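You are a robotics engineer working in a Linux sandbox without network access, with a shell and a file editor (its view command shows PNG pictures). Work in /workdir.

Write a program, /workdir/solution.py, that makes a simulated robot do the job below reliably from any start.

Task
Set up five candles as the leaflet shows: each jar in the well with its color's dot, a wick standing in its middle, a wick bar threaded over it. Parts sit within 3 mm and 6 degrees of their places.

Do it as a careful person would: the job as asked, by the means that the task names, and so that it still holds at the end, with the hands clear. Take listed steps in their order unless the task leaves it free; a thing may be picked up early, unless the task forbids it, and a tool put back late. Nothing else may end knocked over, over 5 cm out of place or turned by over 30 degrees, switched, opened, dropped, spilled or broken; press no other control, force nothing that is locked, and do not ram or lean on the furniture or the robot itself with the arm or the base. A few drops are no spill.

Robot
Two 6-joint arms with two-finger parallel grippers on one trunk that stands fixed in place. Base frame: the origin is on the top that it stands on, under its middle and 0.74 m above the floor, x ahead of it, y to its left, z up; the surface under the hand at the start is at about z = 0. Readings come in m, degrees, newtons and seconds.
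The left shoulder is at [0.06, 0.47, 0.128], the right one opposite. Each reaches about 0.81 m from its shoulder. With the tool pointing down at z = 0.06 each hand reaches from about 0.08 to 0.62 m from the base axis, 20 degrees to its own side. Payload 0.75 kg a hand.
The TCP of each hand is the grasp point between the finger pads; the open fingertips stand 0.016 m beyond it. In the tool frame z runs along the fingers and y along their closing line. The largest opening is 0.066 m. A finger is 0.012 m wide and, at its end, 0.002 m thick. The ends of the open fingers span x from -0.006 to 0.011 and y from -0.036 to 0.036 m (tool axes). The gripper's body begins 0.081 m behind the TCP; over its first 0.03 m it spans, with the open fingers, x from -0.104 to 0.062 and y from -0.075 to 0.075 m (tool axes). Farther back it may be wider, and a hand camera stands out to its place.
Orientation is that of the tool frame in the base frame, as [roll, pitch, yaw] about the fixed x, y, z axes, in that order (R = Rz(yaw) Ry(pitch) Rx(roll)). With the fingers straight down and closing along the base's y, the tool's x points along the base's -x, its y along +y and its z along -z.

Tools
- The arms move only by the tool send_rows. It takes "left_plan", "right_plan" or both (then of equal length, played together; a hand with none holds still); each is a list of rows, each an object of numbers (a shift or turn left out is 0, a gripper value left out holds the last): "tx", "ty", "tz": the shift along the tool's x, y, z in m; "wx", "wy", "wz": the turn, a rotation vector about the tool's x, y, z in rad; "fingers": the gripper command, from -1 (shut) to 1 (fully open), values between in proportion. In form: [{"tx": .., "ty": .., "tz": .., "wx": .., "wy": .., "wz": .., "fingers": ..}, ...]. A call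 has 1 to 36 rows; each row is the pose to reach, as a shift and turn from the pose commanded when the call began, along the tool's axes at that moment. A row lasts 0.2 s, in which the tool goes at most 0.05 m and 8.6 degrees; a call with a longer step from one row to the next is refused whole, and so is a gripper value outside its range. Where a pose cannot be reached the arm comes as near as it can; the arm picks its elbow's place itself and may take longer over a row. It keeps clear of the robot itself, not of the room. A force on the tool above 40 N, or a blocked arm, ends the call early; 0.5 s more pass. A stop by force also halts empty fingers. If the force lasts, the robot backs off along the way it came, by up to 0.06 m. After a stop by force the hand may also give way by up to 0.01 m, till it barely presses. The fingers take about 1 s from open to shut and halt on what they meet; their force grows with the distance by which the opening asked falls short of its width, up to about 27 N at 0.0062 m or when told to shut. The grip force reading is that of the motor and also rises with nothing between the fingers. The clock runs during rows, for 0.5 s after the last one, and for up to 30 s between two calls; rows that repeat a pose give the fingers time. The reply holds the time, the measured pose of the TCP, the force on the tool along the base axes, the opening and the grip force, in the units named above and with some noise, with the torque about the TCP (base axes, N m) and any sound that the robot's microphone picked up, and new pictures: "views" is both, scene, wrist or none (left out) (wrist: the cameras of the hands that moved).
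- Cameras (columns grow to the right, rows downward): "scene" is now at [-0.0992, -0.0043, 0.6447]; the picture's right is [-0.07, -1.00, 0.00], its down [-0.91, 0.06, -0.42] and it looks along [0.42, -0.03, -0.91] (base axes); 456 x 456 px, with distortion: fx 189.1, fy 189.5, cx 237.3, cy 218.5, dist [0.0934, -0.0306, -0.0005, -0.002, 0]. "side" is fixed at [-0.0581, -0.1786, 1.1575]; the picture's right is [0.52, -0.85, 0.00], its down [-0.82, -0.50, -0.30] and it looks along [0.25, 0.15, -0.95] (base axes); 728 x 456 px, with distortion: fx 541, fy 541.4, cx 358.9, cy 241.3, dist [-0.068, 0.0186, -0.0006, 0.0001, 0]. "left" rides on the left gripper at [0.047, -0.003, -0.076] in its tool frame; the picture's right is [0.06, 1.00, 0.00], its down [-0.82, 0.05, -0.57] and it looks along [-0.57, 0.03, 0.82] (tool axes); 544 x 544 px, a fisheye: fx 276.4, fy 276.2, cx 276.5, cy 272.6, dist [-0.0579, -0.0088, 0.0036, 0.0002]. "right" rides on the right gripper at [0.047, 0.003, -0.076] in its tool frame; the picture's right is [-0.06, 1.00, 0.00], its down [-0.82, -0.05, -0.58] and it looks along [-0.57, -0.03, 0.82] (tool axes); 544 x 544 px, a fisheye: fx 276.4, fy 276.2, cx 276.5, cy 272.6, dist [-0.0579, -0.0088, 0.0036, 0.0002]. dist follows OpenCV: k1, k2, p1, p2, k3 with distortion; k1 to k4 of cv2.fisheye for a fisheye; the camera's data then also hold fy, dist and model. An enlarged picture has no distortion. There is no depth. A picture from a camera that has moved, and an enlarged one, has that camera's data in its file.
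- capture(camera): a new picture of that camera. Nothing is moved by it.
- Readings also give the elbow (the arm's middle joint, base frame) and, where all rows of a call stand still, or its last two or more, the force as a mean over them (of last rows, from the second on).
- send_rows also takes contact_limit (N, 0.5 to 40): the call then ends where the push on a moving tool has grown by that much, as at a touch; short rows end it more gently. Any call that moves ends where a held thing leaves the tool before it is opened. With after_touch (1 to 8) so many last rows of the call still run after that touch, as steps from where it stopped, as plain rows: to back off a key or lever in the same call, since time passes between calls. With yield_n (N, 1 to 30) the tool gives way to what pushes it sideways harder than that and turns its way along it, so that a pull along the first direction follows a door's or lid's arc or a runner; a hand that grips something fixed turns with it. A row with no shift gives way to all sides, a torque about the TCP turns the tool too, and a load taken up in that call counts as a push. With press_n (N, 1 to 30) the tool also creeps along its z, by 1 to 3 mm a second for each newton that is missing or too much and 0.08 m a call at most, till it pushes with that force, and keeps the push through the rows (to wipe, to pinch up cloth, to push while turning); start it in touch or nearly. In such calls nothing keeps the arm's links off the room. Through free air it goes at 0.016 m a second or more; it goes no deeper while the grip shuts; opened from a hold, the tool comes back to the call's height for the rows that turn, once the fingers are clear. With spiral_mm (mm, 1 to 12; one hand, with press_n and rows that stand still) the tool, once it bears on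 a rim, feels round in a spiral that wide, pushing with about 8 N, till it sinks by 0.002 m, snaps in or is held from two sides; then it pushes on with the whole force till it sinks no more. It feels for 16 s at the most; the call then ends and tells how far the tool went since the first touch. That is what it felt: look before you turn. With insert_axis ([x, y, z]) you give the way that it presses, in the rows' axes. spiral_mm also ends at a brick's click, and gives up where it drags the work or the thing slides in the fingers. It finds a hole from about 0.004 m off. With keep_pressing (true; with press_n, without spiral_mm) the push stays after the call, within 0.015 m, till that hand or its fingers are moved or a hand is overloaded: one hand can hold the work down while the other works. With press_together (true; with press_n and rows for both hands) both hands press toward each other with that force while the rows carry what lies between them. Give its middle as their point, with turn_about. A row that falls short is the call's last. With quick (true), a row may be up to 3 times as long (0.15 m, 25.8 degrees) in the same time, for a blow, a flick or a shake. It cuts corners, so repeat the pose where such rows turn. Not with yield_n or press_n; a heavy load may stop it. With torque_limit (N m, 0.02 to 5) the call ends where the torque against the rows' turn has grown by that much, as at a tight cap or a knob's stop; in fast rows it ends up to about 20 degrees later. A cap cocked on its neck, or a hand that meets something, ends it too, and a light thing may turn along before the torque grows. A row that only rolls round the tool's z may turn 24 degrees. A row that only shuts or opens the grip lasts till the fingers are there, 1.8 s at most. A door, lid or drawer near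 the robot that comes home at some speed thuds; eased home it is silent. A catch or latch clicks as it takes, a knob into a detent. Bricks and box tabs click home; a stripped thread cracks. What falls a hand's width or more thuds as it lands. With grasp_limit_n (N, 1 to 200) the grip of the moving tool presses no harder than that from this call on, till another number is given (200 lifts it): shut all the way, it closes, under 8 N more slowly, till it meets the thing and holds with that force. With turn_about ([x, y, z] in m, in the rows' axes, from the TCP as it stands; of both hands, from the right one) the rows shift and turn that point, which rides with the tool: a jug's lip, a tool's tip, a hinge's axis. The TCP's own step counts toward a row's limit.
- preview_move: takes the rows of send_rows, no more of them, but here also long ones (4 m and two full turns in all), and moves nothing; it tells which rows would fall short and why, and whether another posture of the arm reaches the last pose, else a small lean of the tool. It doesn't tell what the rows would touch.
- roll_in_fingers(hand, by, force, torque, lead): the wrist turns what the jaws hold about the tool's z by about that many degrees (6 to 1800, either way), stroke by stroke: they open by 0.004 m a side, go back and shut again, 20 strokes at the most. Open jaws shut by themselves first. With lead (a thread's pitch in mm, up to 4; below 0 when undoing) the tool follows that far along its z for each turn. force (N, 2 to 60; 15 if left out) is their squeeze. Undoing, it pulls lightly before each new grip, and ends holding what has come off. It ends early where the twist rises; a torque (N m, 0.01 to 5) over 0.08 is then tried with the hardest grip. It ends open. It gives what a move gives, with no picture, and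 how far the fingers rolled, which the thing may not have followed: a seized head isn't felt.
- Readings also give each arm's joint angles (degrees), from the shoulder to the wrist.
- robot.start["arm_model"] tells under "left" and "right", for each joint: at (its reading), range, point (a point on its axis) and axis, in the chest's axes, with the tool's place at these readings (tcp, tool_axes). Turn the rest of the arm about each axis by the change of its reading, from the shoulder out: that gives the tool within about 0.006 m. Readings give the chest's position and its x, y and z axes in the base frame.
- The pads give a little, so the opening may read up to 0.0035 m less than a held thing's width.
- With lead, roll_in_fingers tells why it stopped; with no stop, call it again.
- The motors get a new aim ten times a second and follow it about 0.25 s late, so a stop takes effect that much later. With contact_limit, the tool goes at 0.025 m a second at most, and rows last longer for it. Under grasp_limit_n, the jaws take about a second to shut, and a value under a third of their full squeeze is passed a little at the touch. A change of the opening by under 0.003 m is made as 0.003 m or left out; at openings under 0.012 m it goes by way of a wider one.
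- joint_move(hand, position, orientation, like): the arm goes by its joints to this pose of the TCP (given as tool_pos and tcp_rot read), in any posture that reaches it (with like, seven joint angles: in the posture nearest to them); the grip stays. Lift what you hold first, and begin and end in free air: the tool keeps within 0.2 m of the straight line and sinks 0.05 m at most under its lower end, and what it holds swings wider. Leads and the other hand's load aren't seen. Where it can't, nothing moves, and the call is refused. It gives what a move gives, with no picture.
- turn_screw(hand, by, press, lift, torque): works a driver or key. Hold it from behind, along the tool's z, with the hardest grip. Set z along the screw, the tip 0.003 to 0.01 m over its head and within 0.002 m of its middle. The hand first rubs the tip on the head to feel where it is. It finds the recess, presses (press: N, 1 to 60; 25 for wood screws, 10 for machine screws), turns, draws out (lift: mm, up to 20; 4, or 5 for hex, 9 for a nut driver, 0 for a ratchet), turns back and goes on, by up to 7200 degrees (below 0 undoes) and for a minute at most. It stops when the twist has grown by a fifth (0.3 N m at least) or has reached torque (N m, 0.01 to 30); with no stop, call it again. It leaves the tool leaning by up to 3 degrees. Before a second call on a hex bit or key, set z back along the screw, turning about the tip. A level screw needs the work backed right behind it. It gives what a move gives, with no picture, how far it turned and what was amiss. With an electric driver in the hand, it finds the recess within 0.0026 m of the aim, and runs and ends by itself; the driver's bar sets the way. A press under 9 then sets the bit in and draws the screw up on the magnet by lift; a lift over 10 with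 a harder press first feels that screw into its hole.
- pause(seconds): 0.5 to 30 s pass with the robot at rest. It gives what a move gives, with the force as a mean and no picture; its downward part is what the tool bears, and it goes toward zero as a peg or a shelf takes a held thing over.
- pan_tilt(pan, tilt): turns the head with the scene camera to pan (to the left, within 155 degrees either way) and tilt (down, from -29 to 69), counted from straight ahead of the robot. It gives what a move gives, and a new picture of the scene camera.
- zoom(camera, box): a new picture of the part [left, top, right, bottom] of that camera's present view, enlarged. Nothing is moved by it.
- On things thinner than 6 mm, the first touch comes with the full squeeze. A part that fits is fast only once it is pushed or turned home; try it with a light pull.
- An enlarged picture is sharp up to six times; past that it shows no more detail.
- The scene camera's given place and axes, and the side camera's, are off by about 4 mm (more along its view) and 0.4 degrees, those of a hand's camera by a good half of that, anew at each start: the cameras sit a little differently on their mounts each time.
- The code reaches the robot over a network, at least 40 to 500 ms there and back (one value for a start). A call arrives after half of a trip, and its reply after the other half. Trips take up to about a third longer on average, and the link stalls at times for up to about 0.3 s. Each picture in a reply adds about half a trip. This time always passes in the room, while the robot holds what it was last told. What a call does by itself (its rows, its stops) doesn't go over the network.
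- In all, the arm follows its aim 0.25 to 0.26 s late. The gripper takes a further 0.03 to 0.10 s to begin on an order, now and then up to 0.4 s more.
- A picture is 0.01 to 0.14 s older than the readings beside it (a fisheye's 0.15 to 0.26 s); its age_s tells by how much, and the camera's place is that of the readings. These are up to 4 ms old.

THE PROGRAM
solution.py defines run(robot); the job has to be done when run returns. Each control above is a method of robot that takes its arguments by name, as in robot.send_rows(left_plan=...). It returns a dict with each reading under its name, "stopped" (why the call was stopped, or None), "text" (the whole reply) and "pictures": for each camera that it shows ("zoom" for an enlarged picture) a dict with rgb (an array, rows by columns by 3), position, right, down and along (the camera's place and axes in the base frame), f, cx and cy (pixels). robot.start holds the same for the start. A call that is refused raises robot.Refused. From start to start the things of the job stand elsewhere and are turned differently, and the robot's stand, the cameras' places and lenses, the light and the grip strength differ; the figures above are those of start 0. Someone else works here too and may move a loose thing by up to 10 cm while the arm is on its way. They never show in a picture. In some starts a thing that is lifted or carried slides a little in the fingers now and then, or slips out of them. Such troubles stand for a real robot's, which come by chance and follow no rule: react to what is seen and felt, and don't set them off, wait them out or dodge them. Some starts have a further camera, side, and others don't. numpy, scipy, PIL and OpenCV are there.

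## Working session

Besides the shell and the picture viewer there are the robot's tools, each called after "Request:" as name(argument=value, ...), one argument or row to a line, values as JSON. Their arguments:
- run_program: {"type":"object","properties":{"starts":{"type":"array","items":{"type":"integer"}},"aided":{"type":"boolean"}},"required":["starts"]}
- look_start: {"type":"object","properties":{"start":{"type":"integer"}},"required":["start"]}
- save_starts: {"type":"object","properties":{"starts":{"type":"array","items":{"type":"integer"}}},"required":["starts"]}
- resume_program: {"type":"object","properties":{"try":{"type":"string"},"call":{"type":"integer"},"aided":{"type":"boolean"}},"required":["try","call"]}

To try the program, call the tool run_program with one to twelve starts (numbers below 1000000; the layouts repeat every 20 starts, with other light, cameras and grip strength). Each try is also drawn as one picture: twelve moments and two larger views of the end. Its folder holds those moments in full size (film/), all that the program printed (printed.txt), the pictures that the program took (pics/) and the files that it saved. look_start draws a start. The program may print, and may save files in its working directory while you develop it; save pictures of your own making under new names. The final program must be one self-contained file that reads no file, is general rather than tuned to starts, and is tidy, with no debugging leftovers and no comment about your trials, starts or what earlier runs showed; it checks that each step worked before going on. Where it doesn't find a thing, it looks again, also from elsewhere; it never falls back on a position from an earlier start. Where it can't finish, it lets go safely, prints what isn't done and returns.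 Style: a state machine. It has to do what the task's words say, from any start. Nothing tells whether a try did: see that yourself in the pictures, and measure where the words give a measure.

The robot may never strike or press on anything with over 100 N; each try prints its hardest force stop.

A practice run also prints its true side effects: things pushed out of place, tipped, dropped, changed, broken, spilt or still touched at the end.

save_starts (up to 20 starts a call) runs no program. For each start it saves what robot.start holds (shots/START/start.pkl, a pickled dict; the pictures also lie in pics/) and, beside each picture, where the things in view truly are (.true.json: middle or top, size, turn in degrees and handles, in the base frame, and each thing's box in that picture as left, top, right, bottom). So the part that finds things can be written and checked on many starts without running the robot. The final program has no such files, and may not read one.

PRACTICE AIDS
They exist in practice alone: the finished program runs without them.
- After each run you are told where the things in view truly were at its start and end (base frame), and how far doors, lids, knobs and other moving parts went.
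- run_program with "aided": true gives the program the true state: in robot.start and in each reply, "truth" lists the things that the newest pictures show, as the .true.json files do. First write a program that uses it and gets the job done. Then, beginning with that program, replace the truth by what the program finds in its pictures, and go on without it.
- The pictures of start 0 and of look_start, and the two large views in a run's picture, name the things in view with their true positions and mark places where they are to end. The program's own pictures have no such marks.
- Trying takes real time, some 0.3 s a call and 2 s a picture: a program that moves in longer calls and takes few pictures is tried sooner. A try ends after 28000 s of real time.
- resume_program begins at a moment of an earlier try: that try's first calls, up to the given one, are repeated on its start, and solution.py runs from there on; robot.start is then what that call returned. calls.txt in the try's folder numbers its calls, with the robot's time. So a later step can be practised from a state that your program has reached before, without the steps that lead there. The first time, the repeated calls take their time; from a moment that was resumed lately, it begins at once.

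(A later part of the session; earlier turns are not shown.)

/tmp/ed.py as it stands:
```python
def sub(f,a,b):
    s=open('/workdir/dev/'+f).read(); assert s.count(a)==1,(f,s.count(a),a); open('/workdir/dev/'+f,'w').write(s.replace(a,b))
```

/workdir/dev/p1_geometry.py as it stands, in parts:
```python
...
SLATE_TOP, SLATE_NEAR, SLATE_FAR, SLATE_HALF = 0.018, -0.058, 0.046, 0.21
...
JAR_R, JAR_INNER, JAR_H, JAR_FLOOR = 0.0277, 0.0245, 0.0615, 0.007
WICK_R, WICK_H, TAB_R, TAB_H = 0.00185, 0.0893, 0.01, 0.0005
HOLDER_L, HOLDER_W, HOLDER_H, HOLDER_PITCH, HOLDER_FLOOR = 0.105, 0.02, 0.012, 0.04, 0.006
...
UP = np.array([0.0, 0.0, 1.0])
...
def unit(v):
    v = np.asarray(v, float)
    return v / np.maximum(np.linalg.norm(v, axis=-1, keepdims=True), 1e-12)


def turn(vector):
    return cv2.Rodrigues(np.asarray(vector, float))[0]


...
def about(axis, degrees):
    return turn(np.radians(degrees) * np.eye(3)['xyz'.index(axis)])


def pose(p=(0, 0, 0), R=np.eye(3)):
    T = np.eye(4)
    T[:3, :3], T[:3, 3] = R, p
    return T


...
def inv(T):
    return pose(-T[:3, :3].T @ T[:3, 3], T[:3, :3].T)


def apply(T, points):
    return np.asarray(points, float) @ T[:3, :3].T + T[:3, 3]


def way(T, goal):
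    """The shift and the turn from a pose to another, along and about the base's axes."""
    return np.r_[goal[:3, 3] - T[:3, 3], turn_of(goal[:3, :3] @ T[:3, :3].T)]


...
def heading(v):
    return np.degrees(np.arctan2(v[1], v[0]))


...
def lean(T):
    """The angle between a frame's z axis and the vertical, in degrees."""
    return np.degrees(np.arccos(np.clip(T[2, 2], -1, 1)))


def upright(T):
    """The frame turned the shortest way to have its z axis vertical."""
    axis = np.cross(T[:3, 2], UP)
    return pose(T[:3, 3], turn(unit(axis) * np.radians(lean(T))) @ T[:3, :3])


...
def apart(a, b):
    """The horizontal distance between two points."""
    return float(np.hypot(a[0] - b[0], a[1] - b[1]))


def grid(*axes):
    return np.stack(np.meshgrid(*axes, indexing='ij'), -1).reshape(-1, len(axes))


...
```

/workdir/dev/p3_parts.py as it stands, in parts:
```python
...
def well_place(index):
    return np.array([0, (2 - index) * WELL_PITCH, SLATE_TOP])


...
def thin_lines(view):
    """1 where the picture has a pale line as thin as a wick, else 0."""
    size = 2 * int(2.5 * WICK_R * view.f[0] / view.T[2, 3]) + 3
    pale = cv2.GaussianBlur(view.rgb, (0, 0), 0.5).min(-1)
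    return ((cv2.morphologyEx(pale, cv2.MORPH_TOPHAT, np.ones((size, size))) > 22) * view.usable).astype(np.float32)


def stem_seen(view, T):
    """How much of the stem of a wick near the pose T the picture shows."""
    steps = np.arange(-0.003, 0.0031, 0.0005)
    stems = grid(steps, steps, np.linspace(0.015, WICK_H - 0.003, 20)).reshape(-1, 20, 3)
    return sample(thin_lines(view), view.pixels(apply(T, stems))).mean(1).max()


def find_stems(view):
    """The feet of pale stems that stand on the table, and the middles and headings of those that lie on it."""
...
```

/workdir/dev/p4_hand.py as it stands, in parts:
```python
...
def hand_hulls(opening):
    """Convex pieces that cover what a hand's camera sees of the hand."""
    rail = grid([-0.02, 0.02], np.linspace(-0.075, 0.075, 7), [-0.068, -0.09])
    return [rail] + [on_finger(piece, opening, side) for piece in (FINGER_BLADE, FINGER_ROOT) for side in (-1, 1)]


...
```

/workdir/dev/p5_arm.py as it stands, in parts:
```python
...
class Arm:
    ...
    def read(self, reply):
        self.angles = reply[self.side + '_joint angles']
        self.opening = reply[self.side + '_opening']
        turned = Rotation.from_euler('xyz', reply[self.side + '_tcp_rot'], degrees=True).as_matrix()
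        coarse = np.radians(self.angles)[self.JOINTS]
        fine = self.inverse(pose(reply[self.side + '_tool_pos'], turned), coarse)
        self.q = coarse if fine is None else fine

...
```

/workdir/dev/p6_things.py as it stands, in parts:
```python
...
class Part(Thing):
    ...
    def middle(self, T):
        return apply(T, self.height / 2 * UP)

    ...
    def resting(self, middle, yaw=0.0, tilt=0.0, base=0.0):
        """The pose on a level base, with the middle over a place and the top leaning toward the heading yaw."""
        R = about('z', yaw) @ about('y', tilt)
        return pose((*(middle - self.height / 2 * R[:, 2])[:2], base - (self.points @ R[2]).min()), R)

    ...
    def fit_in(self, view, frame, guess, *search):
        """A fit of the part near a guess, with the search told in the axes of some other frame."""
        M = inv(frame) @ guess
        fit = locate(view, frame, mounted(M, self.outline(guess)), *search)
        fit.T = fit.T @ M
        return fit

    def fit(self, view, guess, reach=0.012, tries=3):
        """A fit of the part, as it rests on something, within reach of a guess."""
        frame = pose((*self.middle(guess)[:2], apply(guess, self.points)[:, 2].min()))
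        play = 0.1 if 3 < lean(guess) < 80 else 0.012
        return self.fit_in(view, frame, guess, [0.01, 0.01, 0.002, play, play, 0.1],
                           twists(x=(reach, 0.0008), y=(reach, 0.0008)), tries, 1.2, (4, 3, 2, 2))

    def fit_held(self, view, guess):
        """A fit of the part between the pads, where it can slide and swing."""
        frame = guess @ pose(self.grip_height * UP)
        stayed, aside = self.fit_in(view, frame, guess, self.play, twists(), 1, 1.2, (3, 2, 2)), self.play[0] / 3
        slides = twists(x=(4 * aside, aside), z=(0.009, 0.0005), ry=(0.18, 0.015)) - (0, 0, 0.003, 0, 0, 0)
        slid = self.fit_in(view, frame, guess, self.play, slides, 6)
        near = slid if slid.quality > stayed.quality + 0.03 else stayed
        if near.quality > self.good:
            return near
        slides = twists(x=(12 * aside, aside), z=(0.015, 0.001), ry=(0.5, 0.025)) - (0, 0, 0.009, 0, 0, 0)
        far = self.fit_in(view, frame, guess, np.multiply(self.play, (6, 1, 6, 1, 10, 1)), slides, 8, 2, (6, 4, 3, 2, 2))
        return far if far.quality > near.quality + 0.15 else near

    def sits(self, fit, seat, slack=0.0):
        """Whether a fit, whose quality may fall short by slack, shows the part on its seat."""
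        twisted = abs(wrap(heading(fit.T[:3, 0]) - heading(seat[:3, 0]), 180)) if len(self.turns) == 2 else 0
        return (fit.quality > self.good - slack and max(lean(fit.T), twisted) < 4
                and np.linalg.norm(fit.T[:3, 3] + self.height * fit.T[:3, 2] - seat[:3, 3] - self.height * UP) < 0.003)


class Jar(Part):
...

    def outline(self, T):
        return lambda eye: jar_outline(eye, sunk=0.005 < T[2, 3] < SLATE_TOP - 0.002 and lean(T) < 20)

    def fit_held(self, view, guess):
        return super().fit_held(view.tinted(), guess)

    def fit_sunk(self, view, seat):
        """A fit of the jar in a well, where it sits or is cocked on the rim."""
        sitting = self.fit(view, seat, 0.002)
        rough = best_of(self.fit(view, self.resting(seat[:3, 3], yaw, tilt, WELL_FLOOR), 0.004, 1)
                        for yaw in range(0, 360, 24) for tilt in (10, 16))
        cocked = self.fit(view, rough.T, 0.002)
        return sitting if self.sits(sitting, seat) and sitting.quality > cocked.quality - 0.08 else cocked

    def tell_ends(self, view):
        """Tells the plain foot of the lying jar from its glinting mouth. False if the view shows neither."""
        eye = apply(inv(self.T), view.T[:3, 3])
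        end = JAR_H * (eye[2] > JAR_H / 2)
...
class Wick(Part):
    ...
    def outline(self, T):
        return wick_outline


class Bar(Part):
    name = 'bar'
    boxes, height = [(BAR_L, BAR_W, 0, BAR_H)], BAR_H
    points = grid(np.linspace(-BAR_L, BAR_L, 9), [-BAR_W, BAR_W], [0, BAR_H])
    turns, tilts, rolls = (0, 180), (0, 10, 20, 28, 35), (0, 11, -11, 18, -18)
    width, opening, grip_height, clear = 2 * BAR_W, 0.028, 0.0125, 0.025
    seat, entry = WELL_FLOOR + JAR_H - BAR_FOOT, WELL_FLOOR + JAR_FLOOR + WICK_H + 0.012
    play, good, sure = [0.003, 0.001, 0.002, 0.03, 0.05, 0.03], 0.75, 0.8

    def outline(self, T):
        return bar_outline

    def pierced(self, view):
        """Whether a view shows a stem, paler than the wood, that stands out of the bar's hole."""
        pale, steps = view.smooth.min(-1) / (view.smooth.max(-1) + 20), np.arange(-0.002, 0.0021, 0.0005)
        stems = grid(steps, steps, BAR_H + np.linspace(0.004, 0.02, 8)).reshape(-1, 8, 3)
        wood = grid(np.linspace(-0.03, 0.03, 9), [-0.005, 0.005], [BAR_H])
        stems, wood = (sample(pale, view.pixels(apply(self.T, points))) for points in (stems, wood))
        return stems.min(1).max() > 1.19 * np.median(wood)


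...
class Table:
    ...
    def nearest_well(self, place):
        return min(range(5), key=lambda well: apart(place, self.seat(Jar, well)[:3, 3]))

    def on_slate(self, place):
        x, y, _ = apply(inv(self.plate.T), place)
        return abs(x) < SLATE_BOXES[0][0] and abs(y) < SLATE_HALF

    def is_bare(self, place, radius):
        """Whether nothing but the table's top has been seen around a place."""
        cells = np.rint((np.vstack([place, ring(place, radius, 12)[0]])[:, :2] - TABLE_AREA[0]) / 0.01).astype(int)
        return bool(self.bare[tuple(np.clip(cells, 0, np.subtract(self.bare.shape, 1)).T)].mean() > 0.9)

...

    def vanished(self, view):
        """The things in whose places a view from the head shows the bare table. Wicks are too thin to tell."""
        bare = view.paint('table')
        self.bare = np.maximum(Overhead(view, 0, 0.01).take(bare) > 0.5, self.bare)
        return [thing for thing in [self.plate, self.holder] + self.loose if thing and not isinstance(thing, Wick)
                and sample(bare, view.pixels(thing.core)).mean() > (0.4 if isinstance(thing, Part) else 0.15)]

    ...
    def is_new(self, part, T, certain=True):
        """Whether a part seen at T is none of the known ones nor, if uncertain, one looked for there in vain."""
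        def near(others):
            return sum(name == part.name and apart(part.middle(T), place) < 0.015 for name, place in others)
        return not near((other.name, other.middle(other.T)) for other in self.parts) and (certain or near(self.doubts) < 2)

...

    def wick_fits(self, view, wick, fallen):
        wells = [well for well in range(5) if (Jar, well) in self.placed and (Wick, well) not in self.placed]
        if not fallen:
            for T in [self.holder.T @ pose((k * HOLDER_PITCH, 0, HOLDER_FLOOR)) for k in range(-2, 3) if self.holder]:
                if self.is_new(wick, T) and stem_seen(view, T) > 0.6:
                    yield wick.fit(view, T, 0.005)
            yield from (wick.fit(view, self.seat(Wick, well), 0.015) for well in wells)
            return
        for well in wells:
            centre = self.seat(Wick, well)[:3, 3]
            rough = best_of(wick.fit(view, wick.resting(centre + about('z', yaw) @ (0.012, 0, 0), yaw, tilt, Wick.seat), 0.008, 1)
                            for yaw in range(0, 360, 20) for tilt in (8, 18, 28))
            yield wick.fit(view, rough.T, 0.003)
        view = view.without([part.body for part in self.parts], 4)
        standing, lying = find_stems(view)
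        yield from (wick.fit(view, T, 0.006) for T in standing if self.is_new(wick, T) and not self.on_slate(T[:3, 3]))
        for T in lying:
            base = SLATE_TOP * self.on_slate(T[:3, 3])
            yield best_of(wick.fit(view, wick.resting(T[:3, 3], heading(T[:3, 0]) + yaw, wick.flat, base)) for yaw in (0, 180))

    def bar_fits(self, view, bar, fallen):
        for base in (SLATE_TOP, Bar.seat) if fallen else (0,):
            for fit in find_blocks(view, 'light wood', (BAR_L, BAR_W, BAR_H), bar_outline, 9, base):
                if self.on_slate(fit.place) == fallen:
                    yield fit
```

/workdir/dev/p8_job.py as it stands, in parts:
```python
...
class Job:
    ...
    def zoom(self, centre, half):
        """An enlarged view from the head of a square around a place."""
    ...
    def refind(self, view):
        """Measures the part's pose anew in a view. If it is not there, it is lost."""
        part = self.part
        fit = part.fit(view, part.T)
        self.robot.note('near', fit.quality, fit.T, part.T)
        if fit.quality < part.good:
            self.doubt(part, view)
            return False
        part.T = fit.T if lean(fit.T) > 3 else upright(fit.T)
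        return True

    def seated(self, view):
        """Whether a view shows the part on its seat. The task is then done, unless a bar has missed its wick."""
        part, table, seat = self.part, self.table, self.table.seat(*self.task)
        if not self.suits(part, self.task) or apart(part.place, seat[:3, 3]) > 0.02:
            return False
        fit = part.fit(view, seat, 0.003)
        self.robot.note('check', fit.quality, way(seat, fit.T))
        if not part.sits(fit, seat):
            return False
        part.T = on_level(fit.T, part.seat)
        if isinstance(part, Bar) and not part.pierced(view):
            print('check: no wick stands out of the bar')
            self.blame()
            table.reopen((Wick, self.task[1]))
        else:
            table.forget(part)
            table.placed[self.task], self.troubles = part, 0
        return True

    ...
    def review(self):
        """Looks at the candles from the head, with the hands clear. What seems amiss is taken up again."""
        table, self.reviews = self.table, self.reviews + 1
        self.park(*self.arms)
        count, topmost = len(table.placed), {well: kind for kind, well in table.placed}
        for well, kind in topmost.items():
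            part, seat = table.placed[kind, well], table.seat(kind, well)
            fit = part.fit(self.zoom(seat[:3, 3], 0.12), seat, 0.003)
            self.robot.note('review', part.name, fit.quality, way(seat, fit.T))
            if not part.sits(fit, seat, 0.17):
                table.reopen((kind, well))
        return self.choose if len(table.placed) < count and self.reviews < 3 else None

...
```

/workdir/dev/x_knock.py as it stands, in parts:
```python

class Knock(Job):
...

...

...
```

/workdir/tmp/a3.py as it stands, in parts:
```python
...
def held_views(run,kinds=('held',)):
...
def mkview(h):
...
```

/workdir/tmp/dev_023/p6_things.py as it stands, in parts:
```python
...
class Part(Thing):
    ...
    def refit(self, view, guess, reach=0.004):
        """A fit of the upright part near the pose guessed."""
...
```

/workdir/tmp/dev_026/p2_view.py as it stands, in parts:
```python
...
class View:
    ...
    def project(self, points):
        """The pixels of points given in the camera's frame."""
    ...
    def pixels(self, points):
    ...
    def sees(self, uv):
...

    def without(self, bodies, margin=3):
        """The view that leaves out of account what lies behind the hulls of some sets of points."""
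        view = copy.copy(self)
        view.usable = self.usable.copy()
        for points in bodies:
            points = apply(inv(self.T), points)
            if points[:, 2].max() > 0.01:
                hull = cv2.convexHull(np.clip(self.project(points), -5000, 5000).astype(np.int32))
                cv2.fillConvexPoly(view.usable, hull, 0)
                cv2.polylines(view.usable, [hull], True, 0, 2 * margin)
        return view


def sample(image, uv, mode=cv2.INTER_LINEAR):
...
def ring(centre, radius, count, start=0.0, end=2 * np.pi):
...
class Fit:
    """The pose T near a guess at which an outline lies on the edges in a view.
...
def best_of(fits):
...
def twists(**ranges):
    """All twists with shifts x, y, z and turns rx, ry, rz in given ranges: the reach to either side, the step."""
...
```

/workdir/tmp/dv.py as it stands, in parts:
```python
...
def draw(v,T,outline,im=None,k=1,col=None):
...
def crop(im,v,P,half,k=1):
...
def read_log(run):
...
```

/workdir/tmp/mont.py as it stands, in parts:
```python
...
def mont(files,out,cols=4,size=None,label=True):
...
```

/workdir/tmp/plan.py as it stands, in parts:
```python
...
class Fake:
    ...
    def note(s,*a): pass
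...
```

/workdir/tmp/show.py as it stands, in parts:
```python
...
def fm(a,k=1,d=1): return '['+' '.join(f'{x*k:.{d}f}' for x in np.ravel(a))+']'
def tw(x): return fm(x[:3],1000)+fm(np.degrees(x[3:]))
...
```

```bash
cd /workdir/tmp; python3 show.py 034_start25 330 800 plan,knock,lose,near,tip | grep -v "near.*q\(0.9\|1.0\)" | sed 's/ cost[0-9.]*//' | cut -c1-125 | head -70
```

```text
345 plan bar left tilt0 at[350 29 20] goal[211 15 65]
365 knock p392 0
367 tip p400 0.5439 [-1.4 0.6 -0.3] [209.7 15.5 15.4] lean0.2 yaw0
369 tip p402 0.6111 [-2.5 1.6 -0.2] [209.4 16.4 15.5] lean0.7 yaw0
380 plan wick left tilt0 at[211 13 99] goal[211 15 16]
383 plan bar left tilt10 at[340 39 21] goal[211 15 65]
395 tip p428 0.5758 [-3.0 1.0 -0.5] [208.6 16.2 15.2] lean0.5 yaw0
397 tip p430 0.4394 [-3.1 1.2 -0.5] [207.8 16.6 15.2] lean0.3 yaw0
409 plan wick left tilt0 at[211 15 99] goal[211 15 16]
411 near p444 q0.61 [-0.7 8.2 -0.4][0.2 -1.6 -0.0] lean1.6
411 lose p444 wick [210.8 16.5 15.7] lean0.0 yaw0 -> wick[212.4 -0.1 21.3] lean30.4 yaw100 missing0
412 plan wick left tilt30 at[207 40 94] goal[211 15 16]
415 near p448 q0.58 [12.7 -10.5 0.7][-0.7 0.8 1.0] lean31.0
415 lose p448 wick [212.4 -0.1 21.3] lean30.4 yaw100 -> wick[268.7 -653.1 10.7] lean95.3 yaw92 missing0
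416 plan wick right tilt25 at[271 -733 16] goal[440 0 0]
421 near p454 q0.24 [-6.5 10.6 0.2][-0.0 -0.0 -0.6] lean95.3
421 lose p454 wick [268.7 -653.1 10.7] lean95.3 yaw92 -> bar[372.2 -145.3 -0.1] lean0.0 yaw151 missing1
428 plan wick left tilt32 at[206 50 93] goal[211 15 16]
431 near p464 q0.45 [-0.5 0.9 0.4][-1.4 -0.1 -0.2] lean33.5
431 lose p464 wick [216.9 7.9 21.9] lean32.2 yaw100 -> wick[457.5 -677.0 10.7] lean94.9 yaw-88 missing0
432 lose p465 wick [457.5 -677.0 10.7] lean94.9 yaw-88 -> bar[372.2 -145.3 -0.1] lean0.0 yaw151 missing1
439 plan wick left tilt32 at[206 50 93] goal[211 15 16]
442 near p475 q0.50 [-2.3 4.9 -0.5][0.9 0.6 -0.3] lean31.0
442 lose p475 wick [216.9 8.0 21.8] lean32.1 yaw100 -> wick[267.1 -760.5 -0.0] lean0.0 yaw0 missing0
443 plan wick right tilt10 at[267 -761 84] goal[211 15 16]
447 near p480 q0.42 [10.6 -5.8 0.2][-0.0 0.1 0.0] lean0.1
447 lose p480 wick [267.1 -760.5 -0.0] lean0.0 yaw0 -> bar[372.2 -145.3 -0.1] lean0.0 yaw151 missing1
453 plan wick left tilt32 at[206 50 93] goal[211 15 16]
456 near p489 q0.56 [0.8 5.7 -0.5][1.2 -0.7 0.9] lean31.0
456 lose p489 wick [217.0 8.1 21.8] lean32.0 yaw121 -> wick[448.6 -653.8 10.7] lean95.0 yaw-95 missing0
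457 lose p490 wick [448.6 -653.8 10.7] lean95.0 yaw-95 -> bar[372.2 -145.3 -0.1] lean0.0 yaw151 missing1
464 plan wick left tilt30 at[206 50 94] goal[211 15 16]
467 near p500 q0.58 [-1.9 7.5 -0.2][-0.1 -1.2 0.7] lean30.3
467 lose p500 wick [219.8 12.5 20.8] lean29.7 yaw101 -> wick[140.5 -760.7 0.3] lean0.0 yaw0 missing0
468 plan wick right tilt10 at[141 -761 84] goal[211 15 16]
473 near p506 q0.53 [-1.6 -7.2 0.0][-0.1 0.2 -0.0] lean0.2
473 lose p506 wick [140.5 -760.7 0.3] lean0.0 yaw0 -> bar[372.2 -145.3 -0.1] lean0.0 yaw151 missing1
480 plan wick left tilt32 at[206 50 93] goal[211 15 16]
483 near p516 q0.56 [0.6 2.4 0.1][-0.4 -0.4 0.3] lean32.6
483 lose p516 wick [216.9 7.9 21.8] lean32.1 yaw121 -> wick[496.5 -742.3 10.9] lean95.0 yaw-67 missing0
484 lose p517 wick [496.5 -742.3 10.9] lean95.0 yaw-67 -> bar[372.2 -145.3 -0.1] lean0.0 yaw151 missing1
491 plan bar right tilt0 at[364 -51 20] goal[211 -67 65]
508 knock p536 1
510 tip p543 0.5273 [-1.2 -1.4 -0.2] [211.5 -68.4 15.5] lean0.8 yaw0
512 tip p545 0.58 [-1.8 -1.5 0.3] [210.7 -66.8 16.0] lean1.3 yaw0
524 plan wick right tilt0 at[211 -65 99] goal[211 -67 16]
526 near p559 q0.52 [0.7 -5.1 -0.1][-0.0 -0.3 0.0] lean0.3
526 lose p559 wick [210.7 -66.9 15.7] lean0.0 yaw0 -> wick[209.7 -53.9 21.0] lean31.8 yaw-80 missing0
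527 plan wick right tilt32 at[215 -96 93] goal[211 -67 16]
530 near p563 q0.64 [-1.1 -3.9 0.4][1.7 1.4 0.9] lean33.6
532 near p565 q0.85 [0.9 4.0 0.4][2.1 -0.4 -0.7] lean35.6
557 plan bar right tilt10 at[322 -59 21] goal[211 -67 65]
571 tip p604 0.9545 [-1.4 0.3 -0.8] [210.5 -66.5 14.9] lean0.3 yaw0
594 plan bar right tilt10 at[373 -146 21] goal[212 -149 65]
609 knock p637 2
611 tip p644 0.5 [-3.7 -1.5 -0.7] [208.5 -149.9 15.0] lean0.4 yaw0
613 tip p646 0.5 [-3.8 2.3 0.3] [207.4 -146.2 16.1] lean0.7 yaw0
625 plan wick right tilt0 at[213 -149 99] goal[212 -149 16]
628 near p661 q0.62 [-0.8 -13.0 0.3][-0.7 -0.2 0.0] lean0.7
629 plan wick right tilt0 at[212 -162 99] goal[212 -149 16]
631 near p664 q0.59 [0.0 6.0 -0.3][-0.1 -1.7 0.0] lean1.7
631 lose p664 wick [211.2 -163.6 16.0] lean0.0 yaw0 -> wick[210.9 -163.8 20.9] lean31.2 yaw80 missing0
632 plan wick right tilt11 at[215 -121 93] goal[212 -149 16]
676 plan bar right tilt20 at[342 -119 21] goal[212 -149 65]
691 tip p724 0.9697 [-0.6 -0.0 -0.4] [212.0 -148.9 15.3] lean0.3 yaw0
712 plan bar right tilt20 at[340 39 21] goal[213 -231 65]
733 knock p759 3
735 tip p768 0.4697 [3.5 -1.1 0.5] [215.9 -232.2 16.2] lean0.2 yaw0
737 tip p770 0.5152 [-0.2 2.9 0.1] [212.9 -227.7 15.8] lean0.4 yaw0
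750 plan wick right tilt0 at[214 -230 99] goal[213 -231 16]
```

```bash
cd /tmp; cat > e4.py <<'E'
from ed import sub
f='p2_view.py'
sub(f,"""    def without(self, bodies, margin=3):
        \"\"\"The view that leaves out of account what lies behind the hulls of some sets of points.\"\"\"
        view = copy.copy(self)
        view.usable = self.usable.copy()
        for points in bodies:
            points = apply(inv(self.T), points)
            if points[:, 2].max() > 0.01:
                hull = cv2.convexHull(np.clip(self.project(points), -5000, 5000).astype(np.int32))
                cv2.fillConvexPoly(view.usable, hull, 0)
                cv2.polylines(view.usable, [hull], True, 0, 2 * margin)
        return view
""","""    def cover(self, bodies, margin):
        \"\"\"True where the picture has the hulls of some sets of points.\"\"\"
        mask = np.zeros_like(self.usable)
        for points in bodies:
            points = apply(inv(self.T), points)
            if points[:, 2].max() > 0.01:
                hull = cv2.convexHull(np.clip(self.project(points), -5000, 5000).astype(np.int32))
                cv2.fillConvexPoly(mask, hull, 1)
                cv2.polylines(mask, [hull], True, 1, 2 * margin)
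        return mask > 0

    def without(self, bodies, margin=3, openings=()):
        \"\"\"The view that leaves out of account what lies behind some bodies, but for their openings.\"\"\"
        view = copy.copy(self)
        view.usable = self.usable * (self.cover(openings, 1) | ~self.cover(bodies, margin))
        return view
""")
f='p6_things.py'
sub(f,"""    def outline(self, T):
        return wick_outline
""","""    def outline(self, T):
        return wick_outline

    def fit_sunk(self, view, seat):
        \"\"\"A fit of the wick in a jar, where it stands or leans on the rim.\"\"\"
        rim = seat[:3, 3] + (JAR_H - JAR_FLOOR) * UP
        inside = view.without([Jar.points + rim - JAR_H * UP], 1, [ring(rim, JAR_INNER, 24)[0]])
        feet = grid(*[np.arange(-0.014, 0.015, 0.002)] * 2, [0.004])
        feet = seat[:3, 3] + feet[np.hypot(*feet.T[:2]) < JAR_INNER - 0.9 * TAB_R]
        axes = unit(ring(rim, JAR_INNER - WICK_R, 120)[0][:, None] - feet)
        along = np.arange(0.02, WICK_H + 0.008, 0.002)
        stems = view.pixels(feet[:, None] + axes[:, :, None] * along[:, None])
        scores = sample(cv2.GaussianBlur(thin_lines(view), (0, 0), 3), stems) @ np.where(along < WICK_H, 1, -2)
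        rest, foot = np.unravel_index(np.argmax(scores), scores.shape)
        leaning = Fit(inside, pose(feet[foot], turn_to(axes[rest, foot])), wick_outline, [0.001] * 3 + [0.015] * 3)
        return max(self.fit(inside, seat, 0.015), leaning, key=lambda fit: fit.quality)
""")
f='p1_geometry.py'
sub(f,"""def upright(T):
    \"\"\"The frame turned the shortest way to have its z axis vertical.\"\"\"
    axis = np.cross(T[:3, 2], UP)
    return pose(T[:3, 3], turn(unit(axis) * np.radians(lean(T))) @ T[:3, :3])
""","""def turn_to(direction):
    \"\"\"The shortest turn from the vertical to a direction.\"\"\"
    return turn(unit(np.cross(UP, direction)) * np.arccos(np.clip(direction[2], -1, 1)))


def upright(T):
    \"\"\"The frame turned the shortest way to have its z axis vertical.\"\"\"
    return pose(T[:3, 3], turn_to(T[:3, 2]).T @ T[:3, :3])
""")
E
python3 e4.py; cd /workdir/tmp; cat > c9.py <<'E'
from a3 import *
def cases(run):
    log=read_log(run); sl=[r[1] for n,k,r in log if n=='note' and r[0]=='survey'][0]
    ts=[t for n,k,r in log if isinstance(r,dict) for t in r.get('truth') or [] if 'slate' in t['name']][-1]['centre']
    off=apply(sl,((SLATE_NEAR+SLATE_FAR)/2,0,0.009))-ts
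    for h in held_views(run,('view',)):
        if h['state'] not in('approach','survey','scan','check') : continue
        for t in h['truth'] or []:
            if 'waxed' in t['name'] and 0.055<t['centre'][2]<0.063:
                c=np.array(t['centre'])+off; w=min(range(5),key=lambda w:apart(c,apply(sl,well_place(w))))
                seat=sl@pose((0,well_place(w)[1],Wick.seat))
                if apart(c,seat[:3,3])>0.025: continue
                if h['mount'] is not None and (h['name']!='wick' or apart((h['VT']@inv(h['mount']))[:3,3],c)>0.06): continue
                if h['mount'] is None and t['tilt']<5: continue
                v=mkview(h)
                if h['mount'] is not None: v=v.without([apply(v.T@inv(h['mount']),hull) for hull in hand_hulls(h['opening'])])
                if v.sees(v.pixels(c[None]))[0]: yield h,v,seat,c,t
if __name__=='__main__':
  last=None
  for h,v,seat,c,t in cases(sys.argv[1]):
    key=(h['mount'] is None,tuple(t['centre']),round(v.T[0,3],2),round(v.T[2,3],2))
    if key==last: continue
    last=key
    t0=time.time(); f=Wick().fit_sunk(v,seat)
    print(h['call'],'head' if h['mount'] is None else 'hand',f"tilt{t['tilt']:.0f} -> {lean(f.T):.0f} q{f.quality:.2f} n{f.seen.sum()}",fm(Wick().middle(f.T)-c,1000,0),end=' | ')
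E
python3 c9.py 034_start25; echo; echo; python3 c9.py 034_start51
```

```text
230 hand tilt0 -> 0 q0.94 n66 [-1 -0 -1] | 256 hand tilt0 -> 0 q0.97 n66 [-1 0 -1] | 279 hand tilt0 -> 0 q0.98 n66 [-0 -1 -1] | 312 hand tilt0 -> 0 q1.00 n66 [1 -0 -1] | 344 hand tilt0 -> 0 q0.98 n66 [1 -0 -1] | 382 hand tilt38 -> 12 q0.69 n52 [-2 9 5] | 415 hand tilt38 -> 35 q0.92 n24 [3 3 -2] | 425 head tilt38 -> 24 q0.76 n55 [-12 -24 3] | 442 hand tilt38 -> 37 q0.61 n44 [-6 -2 -3] | 450 head tilt38 -> 24 q0.76 n55 [-12 -24 3] | 467 hand tilt38 -> 0 q0.53 n34 [-14 -21 2] | 477 head tilt38 -> 24 q0.76 n55 [-12 -24 3] | 483 hand tilt38 -> 0 q0.54 n37 [-10 -25 3] | 488 head tilt38 -> 24 q0.82 n55 [-12 -24 3] | 526 hand tilt35 -> 35 q0.97 n63 [-1 0 -2] | 530 hand tilt35 -> 0 q0.52 n42 [-1 25 3] | 530 hand tilt0 -> 0 q0.98 n60 [-0 -1 -1] | 532 hand tilt35 -> 31 q0.77 n22 [-0 -5 -1] | 532 hand tilt0 -> 1 q0.92 n66 [-0 -0 1] | 556 hand tilt0 -> 0 q0.92 n66 [-1 -1 -1] | 628 hand tilt37 -> 29 q0.77 n60 [0 3 0] | 634 hand tilt0 -> 0 q0.77 n62 [-1 0 -1] | 634 hand tilt37 -> 30 q0.81 n64 [0 3 1] | 636 hand tilt0 -> 0 q0.71 n48 [-1 -1 -1] | 636 hand tilt37 -> 27 q0.77 n64 [0 4 1] | 675 hand tilt0 -> 0 q0.96 n52 [-0 0 -1] | 753 hand tilt28 -> 36 q0.78 n63 [-0 5 -4] | 755 hand tilt28 -> 34 q0.79 n63 [-1 4 -3] | 758 hand tilt0 -> 0 q0.95 n66 [1 -0 -2] | 762 hand tilt37 -> 28 q0.78 n65 [-1 3 1] | 766 head tilt37 -> 25 q0.91 n56 [-11 -26 3] | 767 head tilt28 -> 24 q0.76 n45 [1 -2 0] | 772 hand tilt28 -> 36 q0.48 n46 [3 4 -4] | 772 hand tilt0 -> 0 q0.95 n66 [1 -0 -1] | 774 hand tilt28 -> 0 q0.56 n36 [9 23 1] | 774 hand tilt0 -> 0 q1.00 n66 [2 -0 -2] | 778 head tilt37 -> 24 q0.67 n54 [-12 -26 3] | 779 head tilt28 -> 24 q0.76 n45 [1 -2 0] | 784 hand tilt28 -> 36 q0.57 n47 [-0 4 -4] | 784 hand tilt0 -> 0 q0.97 n66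 [1 -0 -2] | 786 hand tilt28 -> 0 q0.55 n40 [8 21 1] | 786 hand tilt0 -> 0 q0.98 n66 [2 -0 -2] | 825 hand tilt0 -> 0 q0.98 n66 [0 -0 -0] | 

204 hand tilt0 -> 0 q0.95 n66 [0 0 -1] | 230 hand tilt0 -> 0 q0.94 n66 [0 0 -1] | 255 hand tilt0 -> 0 q0.98 n66 [-0 -1 -1] | 278 hand tilt0 -> 0 q0.95 n66 [0 0 -1] | 300 hand tilt0 -> 0 q0.95 n66 [-1 0 -1] | 334 hand tilt32 -> 31 q1.00 n58 [-0 0 -1] | 337 hand tilt32 -> 27 q0.69 n64 [-0 1 0] | 339 hand tilt32 -> 25 q0.73 n64 [-0 3 1] | 348 head tilt38 -> 0 q0.58 n33 [-13 -29 2] | 354 hand tilt38 -> 26 q0.77 n65 [0 5 2] | 361 hand tilt38 -> 35 q0.52 n46 [-13 -9 -2] | 367 head tilt38 -> 0 q0.58 n31 [-5 -30 2] | 402 hand tilt30 -> 36 q0.79 n63 [-1 4 -3] | 405 hand tilt30 -> 35 q0.48 n54 [-4 4 -3] | 405 hand tilt0 -> 0 q0.98 n66 [-1 -0 -1] | 409 head tilt38 -> 26 q0.60 n42 [-18 -19 2] | 410 head tilt30 -> 31 q0.95 n41 [-0 1 -1] | 415 hand tilt30 -> 0 q0.49 n39 [7 20 2] | 415 hand tilt0 -> 0 q0.90 n58 [-0 -0 0] | 417 hand tilt30 -> 27 q0.96 n23 [-2 -4 -0] | 417 hand tilt0 -> 0 q0.95 n62 [-0 -0 -1] | 442 hand tilt0 -> 0 q0.94 n66 [0 0 -1] | 512 hand tilt34 -> 1 q0.77 n66 [-9 -20 2] | 514 hand tilt34 -> 1 q0.62 n66 [-4 -9 1] | 549 hand tilt34 -> 26 q0.81 n64 [1 2 2] | 551 hand tilt34 -> 15 q0.75 n64 [2 5 5] | 604 hand tilt38 -> 37 q1.00 n60 [-0 -0 -2] | 607 hand tilt38 -> 0 q0.40 n35 [-7 22 3] | 611 head tilt38 -> 36 q0.74 n43 [-0 -0 -2] | 612 head tilt34 -> 30 q0.78 n46 [1 1 1] | 612 head tilt38 -> 0 q0.61 n36 [24 21 3] | 613 head tilt34 -> 33 q0.98 n42 [-0 -0 -0] | 613 head tilt38 -> 0 q0.71 n38 [24 26 3] | 617 hand tilt0 -> 0 q0.95 n40 [-1 -0 -1] | 619 hand tilt38 -> 33 q0.82 n22 [-2 -4 -2] | 619 hand tilt0 -> 0 q0.89 n38 [0 0 -1] | 660 hand tilt0 -> 0 q1.00 n66 [0 -0 -1] | 759 head tilt38 -> 26 q0.56 n39 [-18 -19 2] | 760 head tilt34 ->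 30 q0.78 n46 [1 1 1] | 810 hand tilt34 -> 26 q0.75 n64 [1 2 2] | 812 hand tilt34 -> 20 q0.73 n64 [1 3 3] | 844 hand tilt34 -> 26 q0.78 n64 [1 2 2] | 880 hand tilt34 -> 1 q0.68 n66 [-6 -14 2] | 914 hand tilt34 -> 26 q0.80 n64 [0 2 2] | 916 hand tilt34 -> 1 q0.62 n65 [-4 -8 1] | 948 hand tilt34 -> 26 q0.83 n64 [0 2 2] | 958 hand tilt34 -> 1 q0.80 n66 [-9 -20 2] | 960 hand tilt34 -> 15 q0.76 n66 [2 5 5] | 963 hand tilt0 -> 1 q0.72 n54 [0 -0 -1] | 963 hand tilt34 -> 0 q0.76 n34 [-10 -24 2] | 965 hand tilt34 -> 26 q0.72 n64 [0 2 2] | 968 hand tilt34 -> 26 q0.77 n64 [1 3 2] | 980 hand tilt34 -> 26 q0.80 n64 [0 2 2] | 982 hand tilt34 -> 15 q0.76 n66 [2 5 5] | 985 hand tilt34 -> 34 q1.00 n42 [-0 -0 -0] | 985 hand tilt0 -> 1 q0.50 n66 [-1 -7 -0] | 988 hand tilt34 -> 30 q0.98 n42 [0 0 -0] | 988 hand tilt0 -> 0 q0.42 n66 [0 -6 -1] | 990 hand tilt34 -> 30 q1.00 n40 [0 0 -0] | 998 head tilt38 -> 27 q0.86 n43 [-17 -20 1] | 999 head tilt34 -> 30 q0.80 n46 [1 1 1] | 1004 hand tilt34 -> 27 q1.00 n40 [0 1 0] | 1012 hand tilt38 -> 0 q0.64 n36 [-15 -26 3] | 1387 hand tilt0 -> 0 q0.97 n66 [-1 0 -2] | 
```

```bash
cd /workdir/tmp; cat > c10.py <<'E'
from c9 import *
ims=[]
for run,calls in (('034_start25',(382,442,530,753,774,425)),('034_start51',(512,549,607,361,334,914))):
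  done=set()
  for h,v,seat,c,t in cases(run):
    if h['call'] in calls and t['tilt']>5 and h['call'] not in done:
        done.add(h['call']); f=Wick().fit_sunk(v,seat); P=seat[:3,3]+0.04*UP
        px=np.linalg.norm(v.pixels(P+v.T[:3,0]*0.06)-v.pixels(P)); k=140/px
        im=draw(v,f.T,wick_outline,k=k); im=crop(im,v,P,165,k).copy(); cv2.putText(im,f"{h['call']} {t['tilt']:.0f}",(5,20),0,.6,(0,0,255),2); ims.append(im)
mont(ims,'b.png',4,330)
E
python3 c10.py
```

```text
(no output)
```

View /workdir/tmp/b.png

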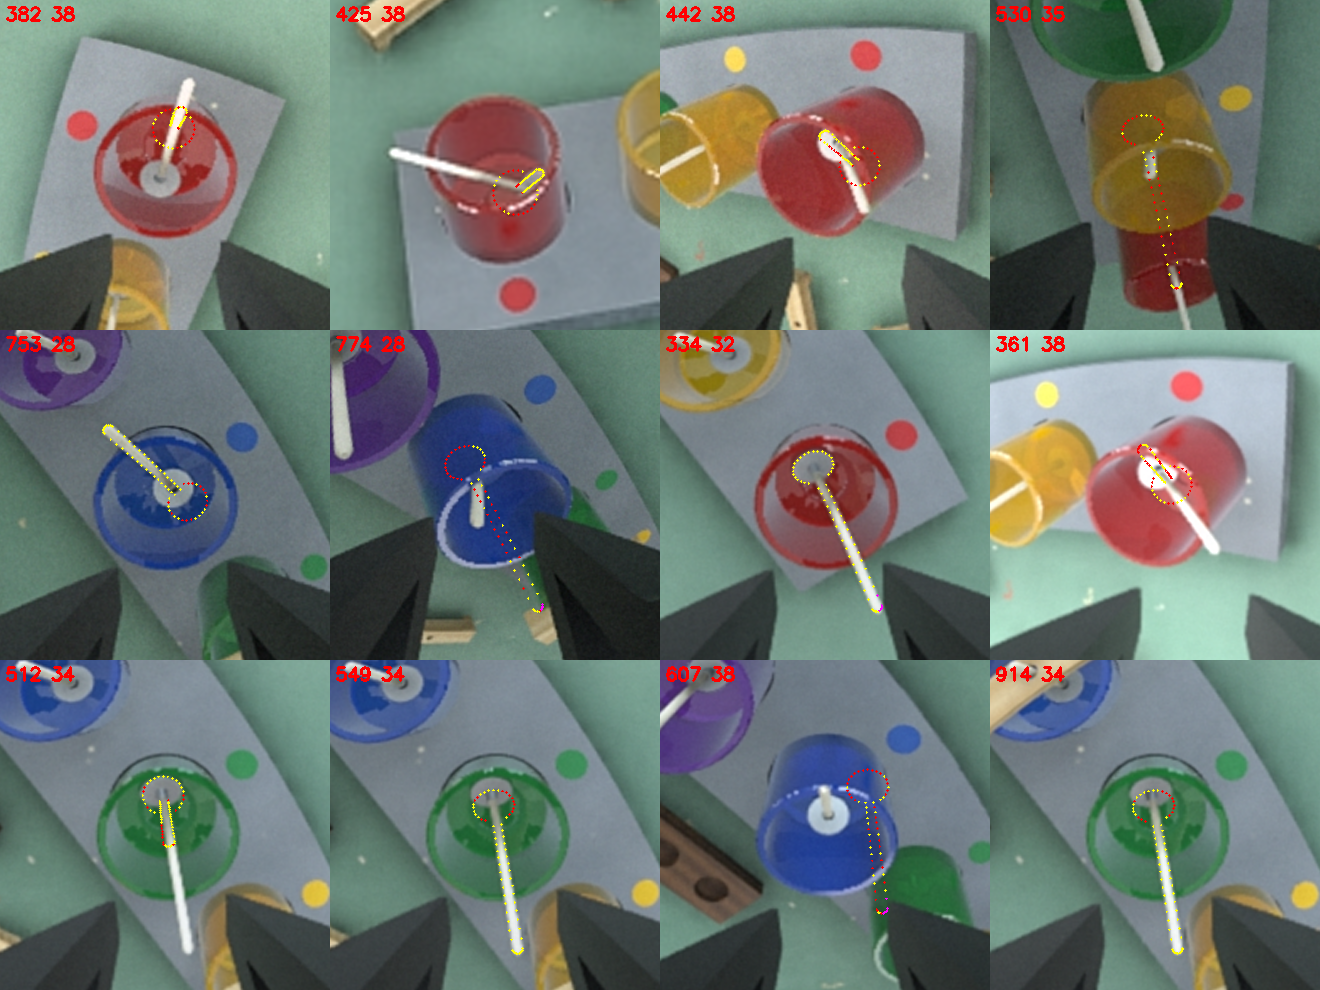

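```bash
cd /tmp; cat > e5.py <<'E'
import re
f='/workdir/dev/p6_things.py'
s=open(f).read()
a=s.index("        feet = grid(*[np.arange(-0.014"); b=s.index("\n\nclass Bar(Part)")
s=s[:a]+"""        swings = twists(y=(0.002, 0.001), z=(0.0045, 0.0015), rx=(0.24, 0.03), ry=(0.14, 0.035))
        rests = [pose(rim, about('z', yaw)) @ pose((JAR_INNER - WICK_R, 0, 0), about('y', 31)) for yaw in range(0, 360, 12)]
        leaning = [self.fit_in(inside, rest, rest @ pose(-0.058 * UP), [0.0003, 0.003, 0.002, 0.1, 0.1, 1e-4], swings)
                   for rest in rests]
        return best_of([self.fit(inside, seat, 0.015)] + leaning)
"""+s[b:]
open(f,'w').write(s)
E
python3 e5.py; cd /workdir/tmp; sed -i "s/end=' | ')/f'{time.time()-t0:.1f}s' if h['call']<240 else '',end='| ') if t['tilt']>5 or lean(f.T)>3 or h['call']<240 else 0/" c9.py; (python3 c9.py 034_start25 > p1.txt & python3 c9.py 034_start51 > p2.txt; wait); cat p1.txt; echo; echo; cat p2.txt
```

```text
230 hand tilt0 -> 0 q0.94 n66 [-1 -0 -1] 1.2s| 382 hand tilt38 -> 38 q0.98 n60 [-1 0 -1] | 415 hand tilt38 -> 38 q0.80 n44 [-1 2 2] | 425 head tilt38 -> 37 q1.00 n48 [-0 1 -1] | 442 hand tilt38 -> 39 q0.76 n46 [2 3 1] | 450 head tilt38 -> 38 q0.98 n48 [0 1 -2] | 467 hand tilt38 -> 39 q0.83 n46 [3 3 2] | 477 head tilt38 -> 37 q1.00 n48 [-0 1 -1] | 483 hand tilt38 -> 39 q0.84 n45 [2 3 2] | 488 head tilt38 -> 38 q0.98 n48 [0 1 -2] | 526 hand tilt35 -> 35 q0.97 n62 [-1 0 -3] | 530 hand tilt35 -> 35 q0.88 n32 [-1 -3 2] | 532 hand tilt35 -> 35 q0.96 n25 [-1 -3 1] | 628 hand tilt37 -> 37 q1.00 n58 [0 1 -2] | 634 hand tilt37 -> 37 q1.00 n63 [-0 0 -3] | 636 hand tilt37 -> 37 q0.97 n63 [-0 0 -2] | 753 hand tilt28 -> 28 q0.98 n62 [0 0 -2] | 755 hand tilt28 -> 28 q1.00 n63 [0 0 -2] | 762 hand tilt37 -> 37 q0.97 n59 [-1 0 -1] | 766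 head tilt37 -> 37 q0.98 n49 [0 0 -1] | 767 head tilt28 -> 29 q1.00 n39 [1 -0 -2] | 772 hand tilt28 -> 28 q0.96 n26 [-1 -1 -1] | 774 hand tilt28 -> 28 q1.00 n26 [-0 -1 -1] | 778 head tilt37 -> 37 q0.98 n49 [0 0 -1] | 779 head tilt28 -> 28 q0.93 n44 [1 -0 -1] | 784 hand tilt28 -> 28 q0.88 n33 [-0 -1 -0] | 786 hand tilt28 -> 28 q1.00 n26 [-0 -1 -1] | 

204 hand tilt0 -> 0 q0.95 n66 [0 0 -1] 1.2s| 230 hand tilt0 -> 0 q0.94 n66 [0 0 -1] 1.2s| 334 hand tilt32 -> 32 q1.00 n58 [-0 1 -1] | 337 hand tilt32 -> 32 q1.00 n64 [-0 1 -2] | 339 hand tilt32 -> 32 q0.97 n64 [-0 1 -1] | 348 head tilt38 -> 37 q1.00 n46 [1 1 -1] | 354 hand tilt38 -> 34 q0.78 n65 [0 2 -1] | 361 hand tilt38 -> 39 q0.94 n52 [1 -0 -2] | 367 head tilt38 -> 38 q1.00 n45 [1 1 -1] | 402 hand tilt30 -> 30 q0.98 n62 [-0 0 -2] | 405 hand tilt30 -> 29 q0.82 n40 [-2 -1 -0] | 409 head tilt38 -> 37 q0.98 n46 [1 1 -1] | 410 head tilt30 -> 30 q1.00 n44 [1 -0 -2] | 415 hand tilt30 -> 29 q0.96 n26 [-1 -1 -0] | 417 hand tilt30 -> 29 q0.96 n25 [-1 -1 -0] | 512 hand tilt34 -> 33 q1.00 n66 [-0 -0 0] | 514 hand tilt34 -> 33 q0.92 n62 [-0 -0 0] | 549 hand tilt34 -> 33 q1.00 n66 [-0 -0 -0] | 551 hand tilt34 -> 33 q1.00 n66 [-0 -0 0] | 604 hand tilt38 -> 38 q1.00 n60 [-0 -0 -3] | 607 hand tilt38 -> 39 q0.87 n52 [-2 -2 2] | 611 head tilt38 -> 37 q0.98 n46 [1 -0 -1] | 612 head tilt34 -> 34 q0.98 n45 [-0 -0 0] | 612 head tilt38 -> 32 q0.94 n50 [-0 -6 1] | 613 head tilt34 -> 33 q1.00 n44 [0 -0 0] | 613 head tilt38 -> 33 q0.94 n48 [1 -5 -0] | 619 hand tilt38 -> 38 q1.00 n24 [-2 -2 1] | 759 head tilt38 -> 37 q0.98 n46 [1 -0 -1] | 760 head tilt34 -> 34 q0.98 n45 [-0 -0 0] | 810 hand tilt34 -> 34 q1.00 n66 [-0 -0 0] | 812 hand tilt34 -> 33 q1.00 n66 [-0 -0 0] | 844 hand tilt34 -> 33 q1.00 n66 [-0 -0 0] | 880 hand tilt34 -> 33 q0.91 n64 [-0 -0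 0] | 914 hand tilt34 -> 33 q0.98 n66 [-0 -0 -0] | 916 hand tilt34 -> 33 q0.94 n62 [-0 -0 -0] | 948 hand tilt34 -> 33 q1.00 n66 [-0 -0 -0] | 958 hand tilt34 -> 33 q1.00 n65 [-0 -0 -0] | 960 hand tilt34 -> 33 q1.00 n66 [-0 -0 -0] | 963 hand tilt34 -> 33 q1.00 n64 [-1 -0 -0] | 965 hand tilt34 -> 33 q1.00 n64 [-1 -0 0] | 968 hand tilt34 -> 33 q1.00 n64 [-0 -0 -0] | 980 hand tilt34 -> 33 q1.00 n66 [-0 -0 0] | 982 hand tilt34 -> 33 q1.00 n66 [-0 -0 0] | 985 hand tilt34 -> 30 q1.00 n41 [-0 0 -0] | 985 hand tilt0 -> 27 q0.53 n64 [17 1 -6] | 988 hand tilt34 -> 20 q0.94 n51 [1 3 0] | 988 hand tilt0 -> 35 q0.60 n57 [-14 -8 -0] | 990 hand tilt34 -> 31 q1.00 n40 [0 0 -0] | 998 head tilt38 -> 37 q1.00 n45 [1 -0 -1] | 999 head tilt34 -> 34 q0.98 n45 [-0 -0 0] | 1004 hand tilt34 -> 32 q0.97 n39 [-0 -0 -0] | 1012 hand tilt38 -> 38 q0.94 n31 [-1 2 2] | 
```

```bash
cd /tmp; cat > e6.py <<'E'
from ed import sub
f='p6_things.py'
sub(f,"""    def fit_sunk(self, view, seat):
        \"\"\"A fit of the wick in a jar""","""    def fit_seat(self, view, seat):
        \"\"\"A fit of the wick in a jar""")
sub(f,"""        return best_of([self.fit(inside, seat, 0.015)] + leaning)
""","""        fit = best_of([self.fit(inside, seat, 0.003), self.fit(inside, seat, 0.015)] + leaning)
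        fit.T = pose(fit.place, turn_to(fit.T[:3, 2]))
        return fit
""")
sub(f,"""    def fit_held(self, view, guess):
        \"\"\"A fit of the part between""","""    def fit_seat(self, view, seat):
        return self.fit(view, seat, 0.003)

    def fit_held(self, view, guess):
        \"\"\"A fit of the part between""")
s=open('/workdir/dev/'+f).read()
a=s.index("    def wick_fits("); b=s.index("    def bar_fits(")
s=s[:a]+'''    def wick_fits(self, view, wick, fallen):
        if not fallen:
            for T in [self.holder.T @ pose((k * HOLDER_PITCH, 0, HOLDER_FLOOR)) for k in range(-2, 3) if self.holder]:
                if self.is_new(wick, T) and stem_seen(view, T) > 0.6:
                    yield wick.fit(view, T, 0.005)
            for kind, well in self.placed:
                if kind is Jar and (Wick, well) not in self.placed:
                    yield wick.fit_seat(view, self.seat(Wick, well))
            return
        view = view.without([part.body for part in self.parts], 4)
        standing, lying = find_stems(view)
        yield from (wick.fit(view, T, 0.006) for T in standing if self.is_bare(T[:3, 3], 0.02))
        for T in lying:
            base = SLATE_TOP * self.on_slate(T[:3, 3])
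            if base or self.is_bare(T[:3, 3], 0.03):
                guesses = [wick.resting(T[:3, 3], heading(T[:3, 0]) + yaw, wick.flat, base) for yaw in (0, 180)]
                yield best_of(wick.fit(view, guess) for guess in guesses)

'''+s[b:]
open('/workdir/dev/'+f,'w').write(s)
sub(f,"""    def vanished(self, view):
""","""    def refit(self, part, view):
        \"\"\"A fit of a part near where it is thought to be.\"\"\"
        seat = self.seat(Wick, self.nearest_well(part.place))
        if isinstance(part, Wick) and not part.lying and apart(part.place, seat[:3, 3]) < JAR_INNER:
            return part.fit_seat(view, seat)
        return part.fit(view, part.T)

    def vanished(self, view):
""")
f='p8_job.py'
sub(f,"""        fit = part.fit(view, part.T)
        self.robot.note('near'""","""        fit = self.table.refit(part, view)
        self.robot.note('near'""")
sub(f,"""        fit = part.fit(view, seat, 0.003)
        self.robot.note('check'""","""        fit = part.fit_seat(view, seat)
        self.robot.note('check'""")
sub(f,"""            fit = part.fit(self.zoom(seat[:3, 3], 0.12), seat, 0.003)
""","""            fit = part.fit_seat(self.zoom(seat[:3, 3], 0.12), seat)
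""")
E
python3 e6.py; cd /workdir; sh dev/build.sh x_knock.py; cd tmp; cat > c11.py <<'E'
from a3 import *
Q=[]
for run in sorted(glob.glob('/workdir/runs/02[6-8]*')+glob.glob('/workdir/runs/03[12]*'))[int(sys.argv[1])::2]:
    run=run.split('/')[-1]; log=read_log(run); sl=[r[1] for n,k,r in log if n=='note' and r[0]=='survey'][0]
    for h in held_views(run,('check',)):
        if h['name']!='wick' or h['state']!='check': continue
        v=mkview(h); v=v.without([apply(v.T@inv(h['mount']),hull) for hull in hand_hulls(h['opening'])])
        tool=v.T@inv(h['mount']); w=min(range(5),key=lambda w:apart(tool[:3,3],apply(sl,well_place(w)))); seat=sl@pose((0,well_place(w)[1],Wick.seat))
        f=Wick().fit_seat(v,seat); Q.append(f.quality)
        if not Wick().sits(f,seat): print(run,h['call'],f'old q{h["note"][1]:.2f}',tw(h['note'][2]),f'new q{f.quality:.2f}',tw(way(seat,f.T)))
print(len(Q),np.percentile(Q,[0,5,50]))
E
(python3 c11.py 0 > p1.txt & python3 c11.py 1 > p2.txt; wait); cat p1.txt p2.txt
```

```text
026_start43 494 old q0.24 [2.6 -0.1 0.1][0.1 0.3 -0.0] new q0.68 [-2.7 -5.4 4.2][-25.0 16.3 -0.2]
82 [0.68 0.89 0.97]
026_start36 733 old q0.77 [1.4 0.5 -0.5][0.1 -0.4 0.0] new q1.00 [0.2 -0.5 3.2][-16.1 18.2 0.1]
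86 [0.89 0.91 0.97]
```

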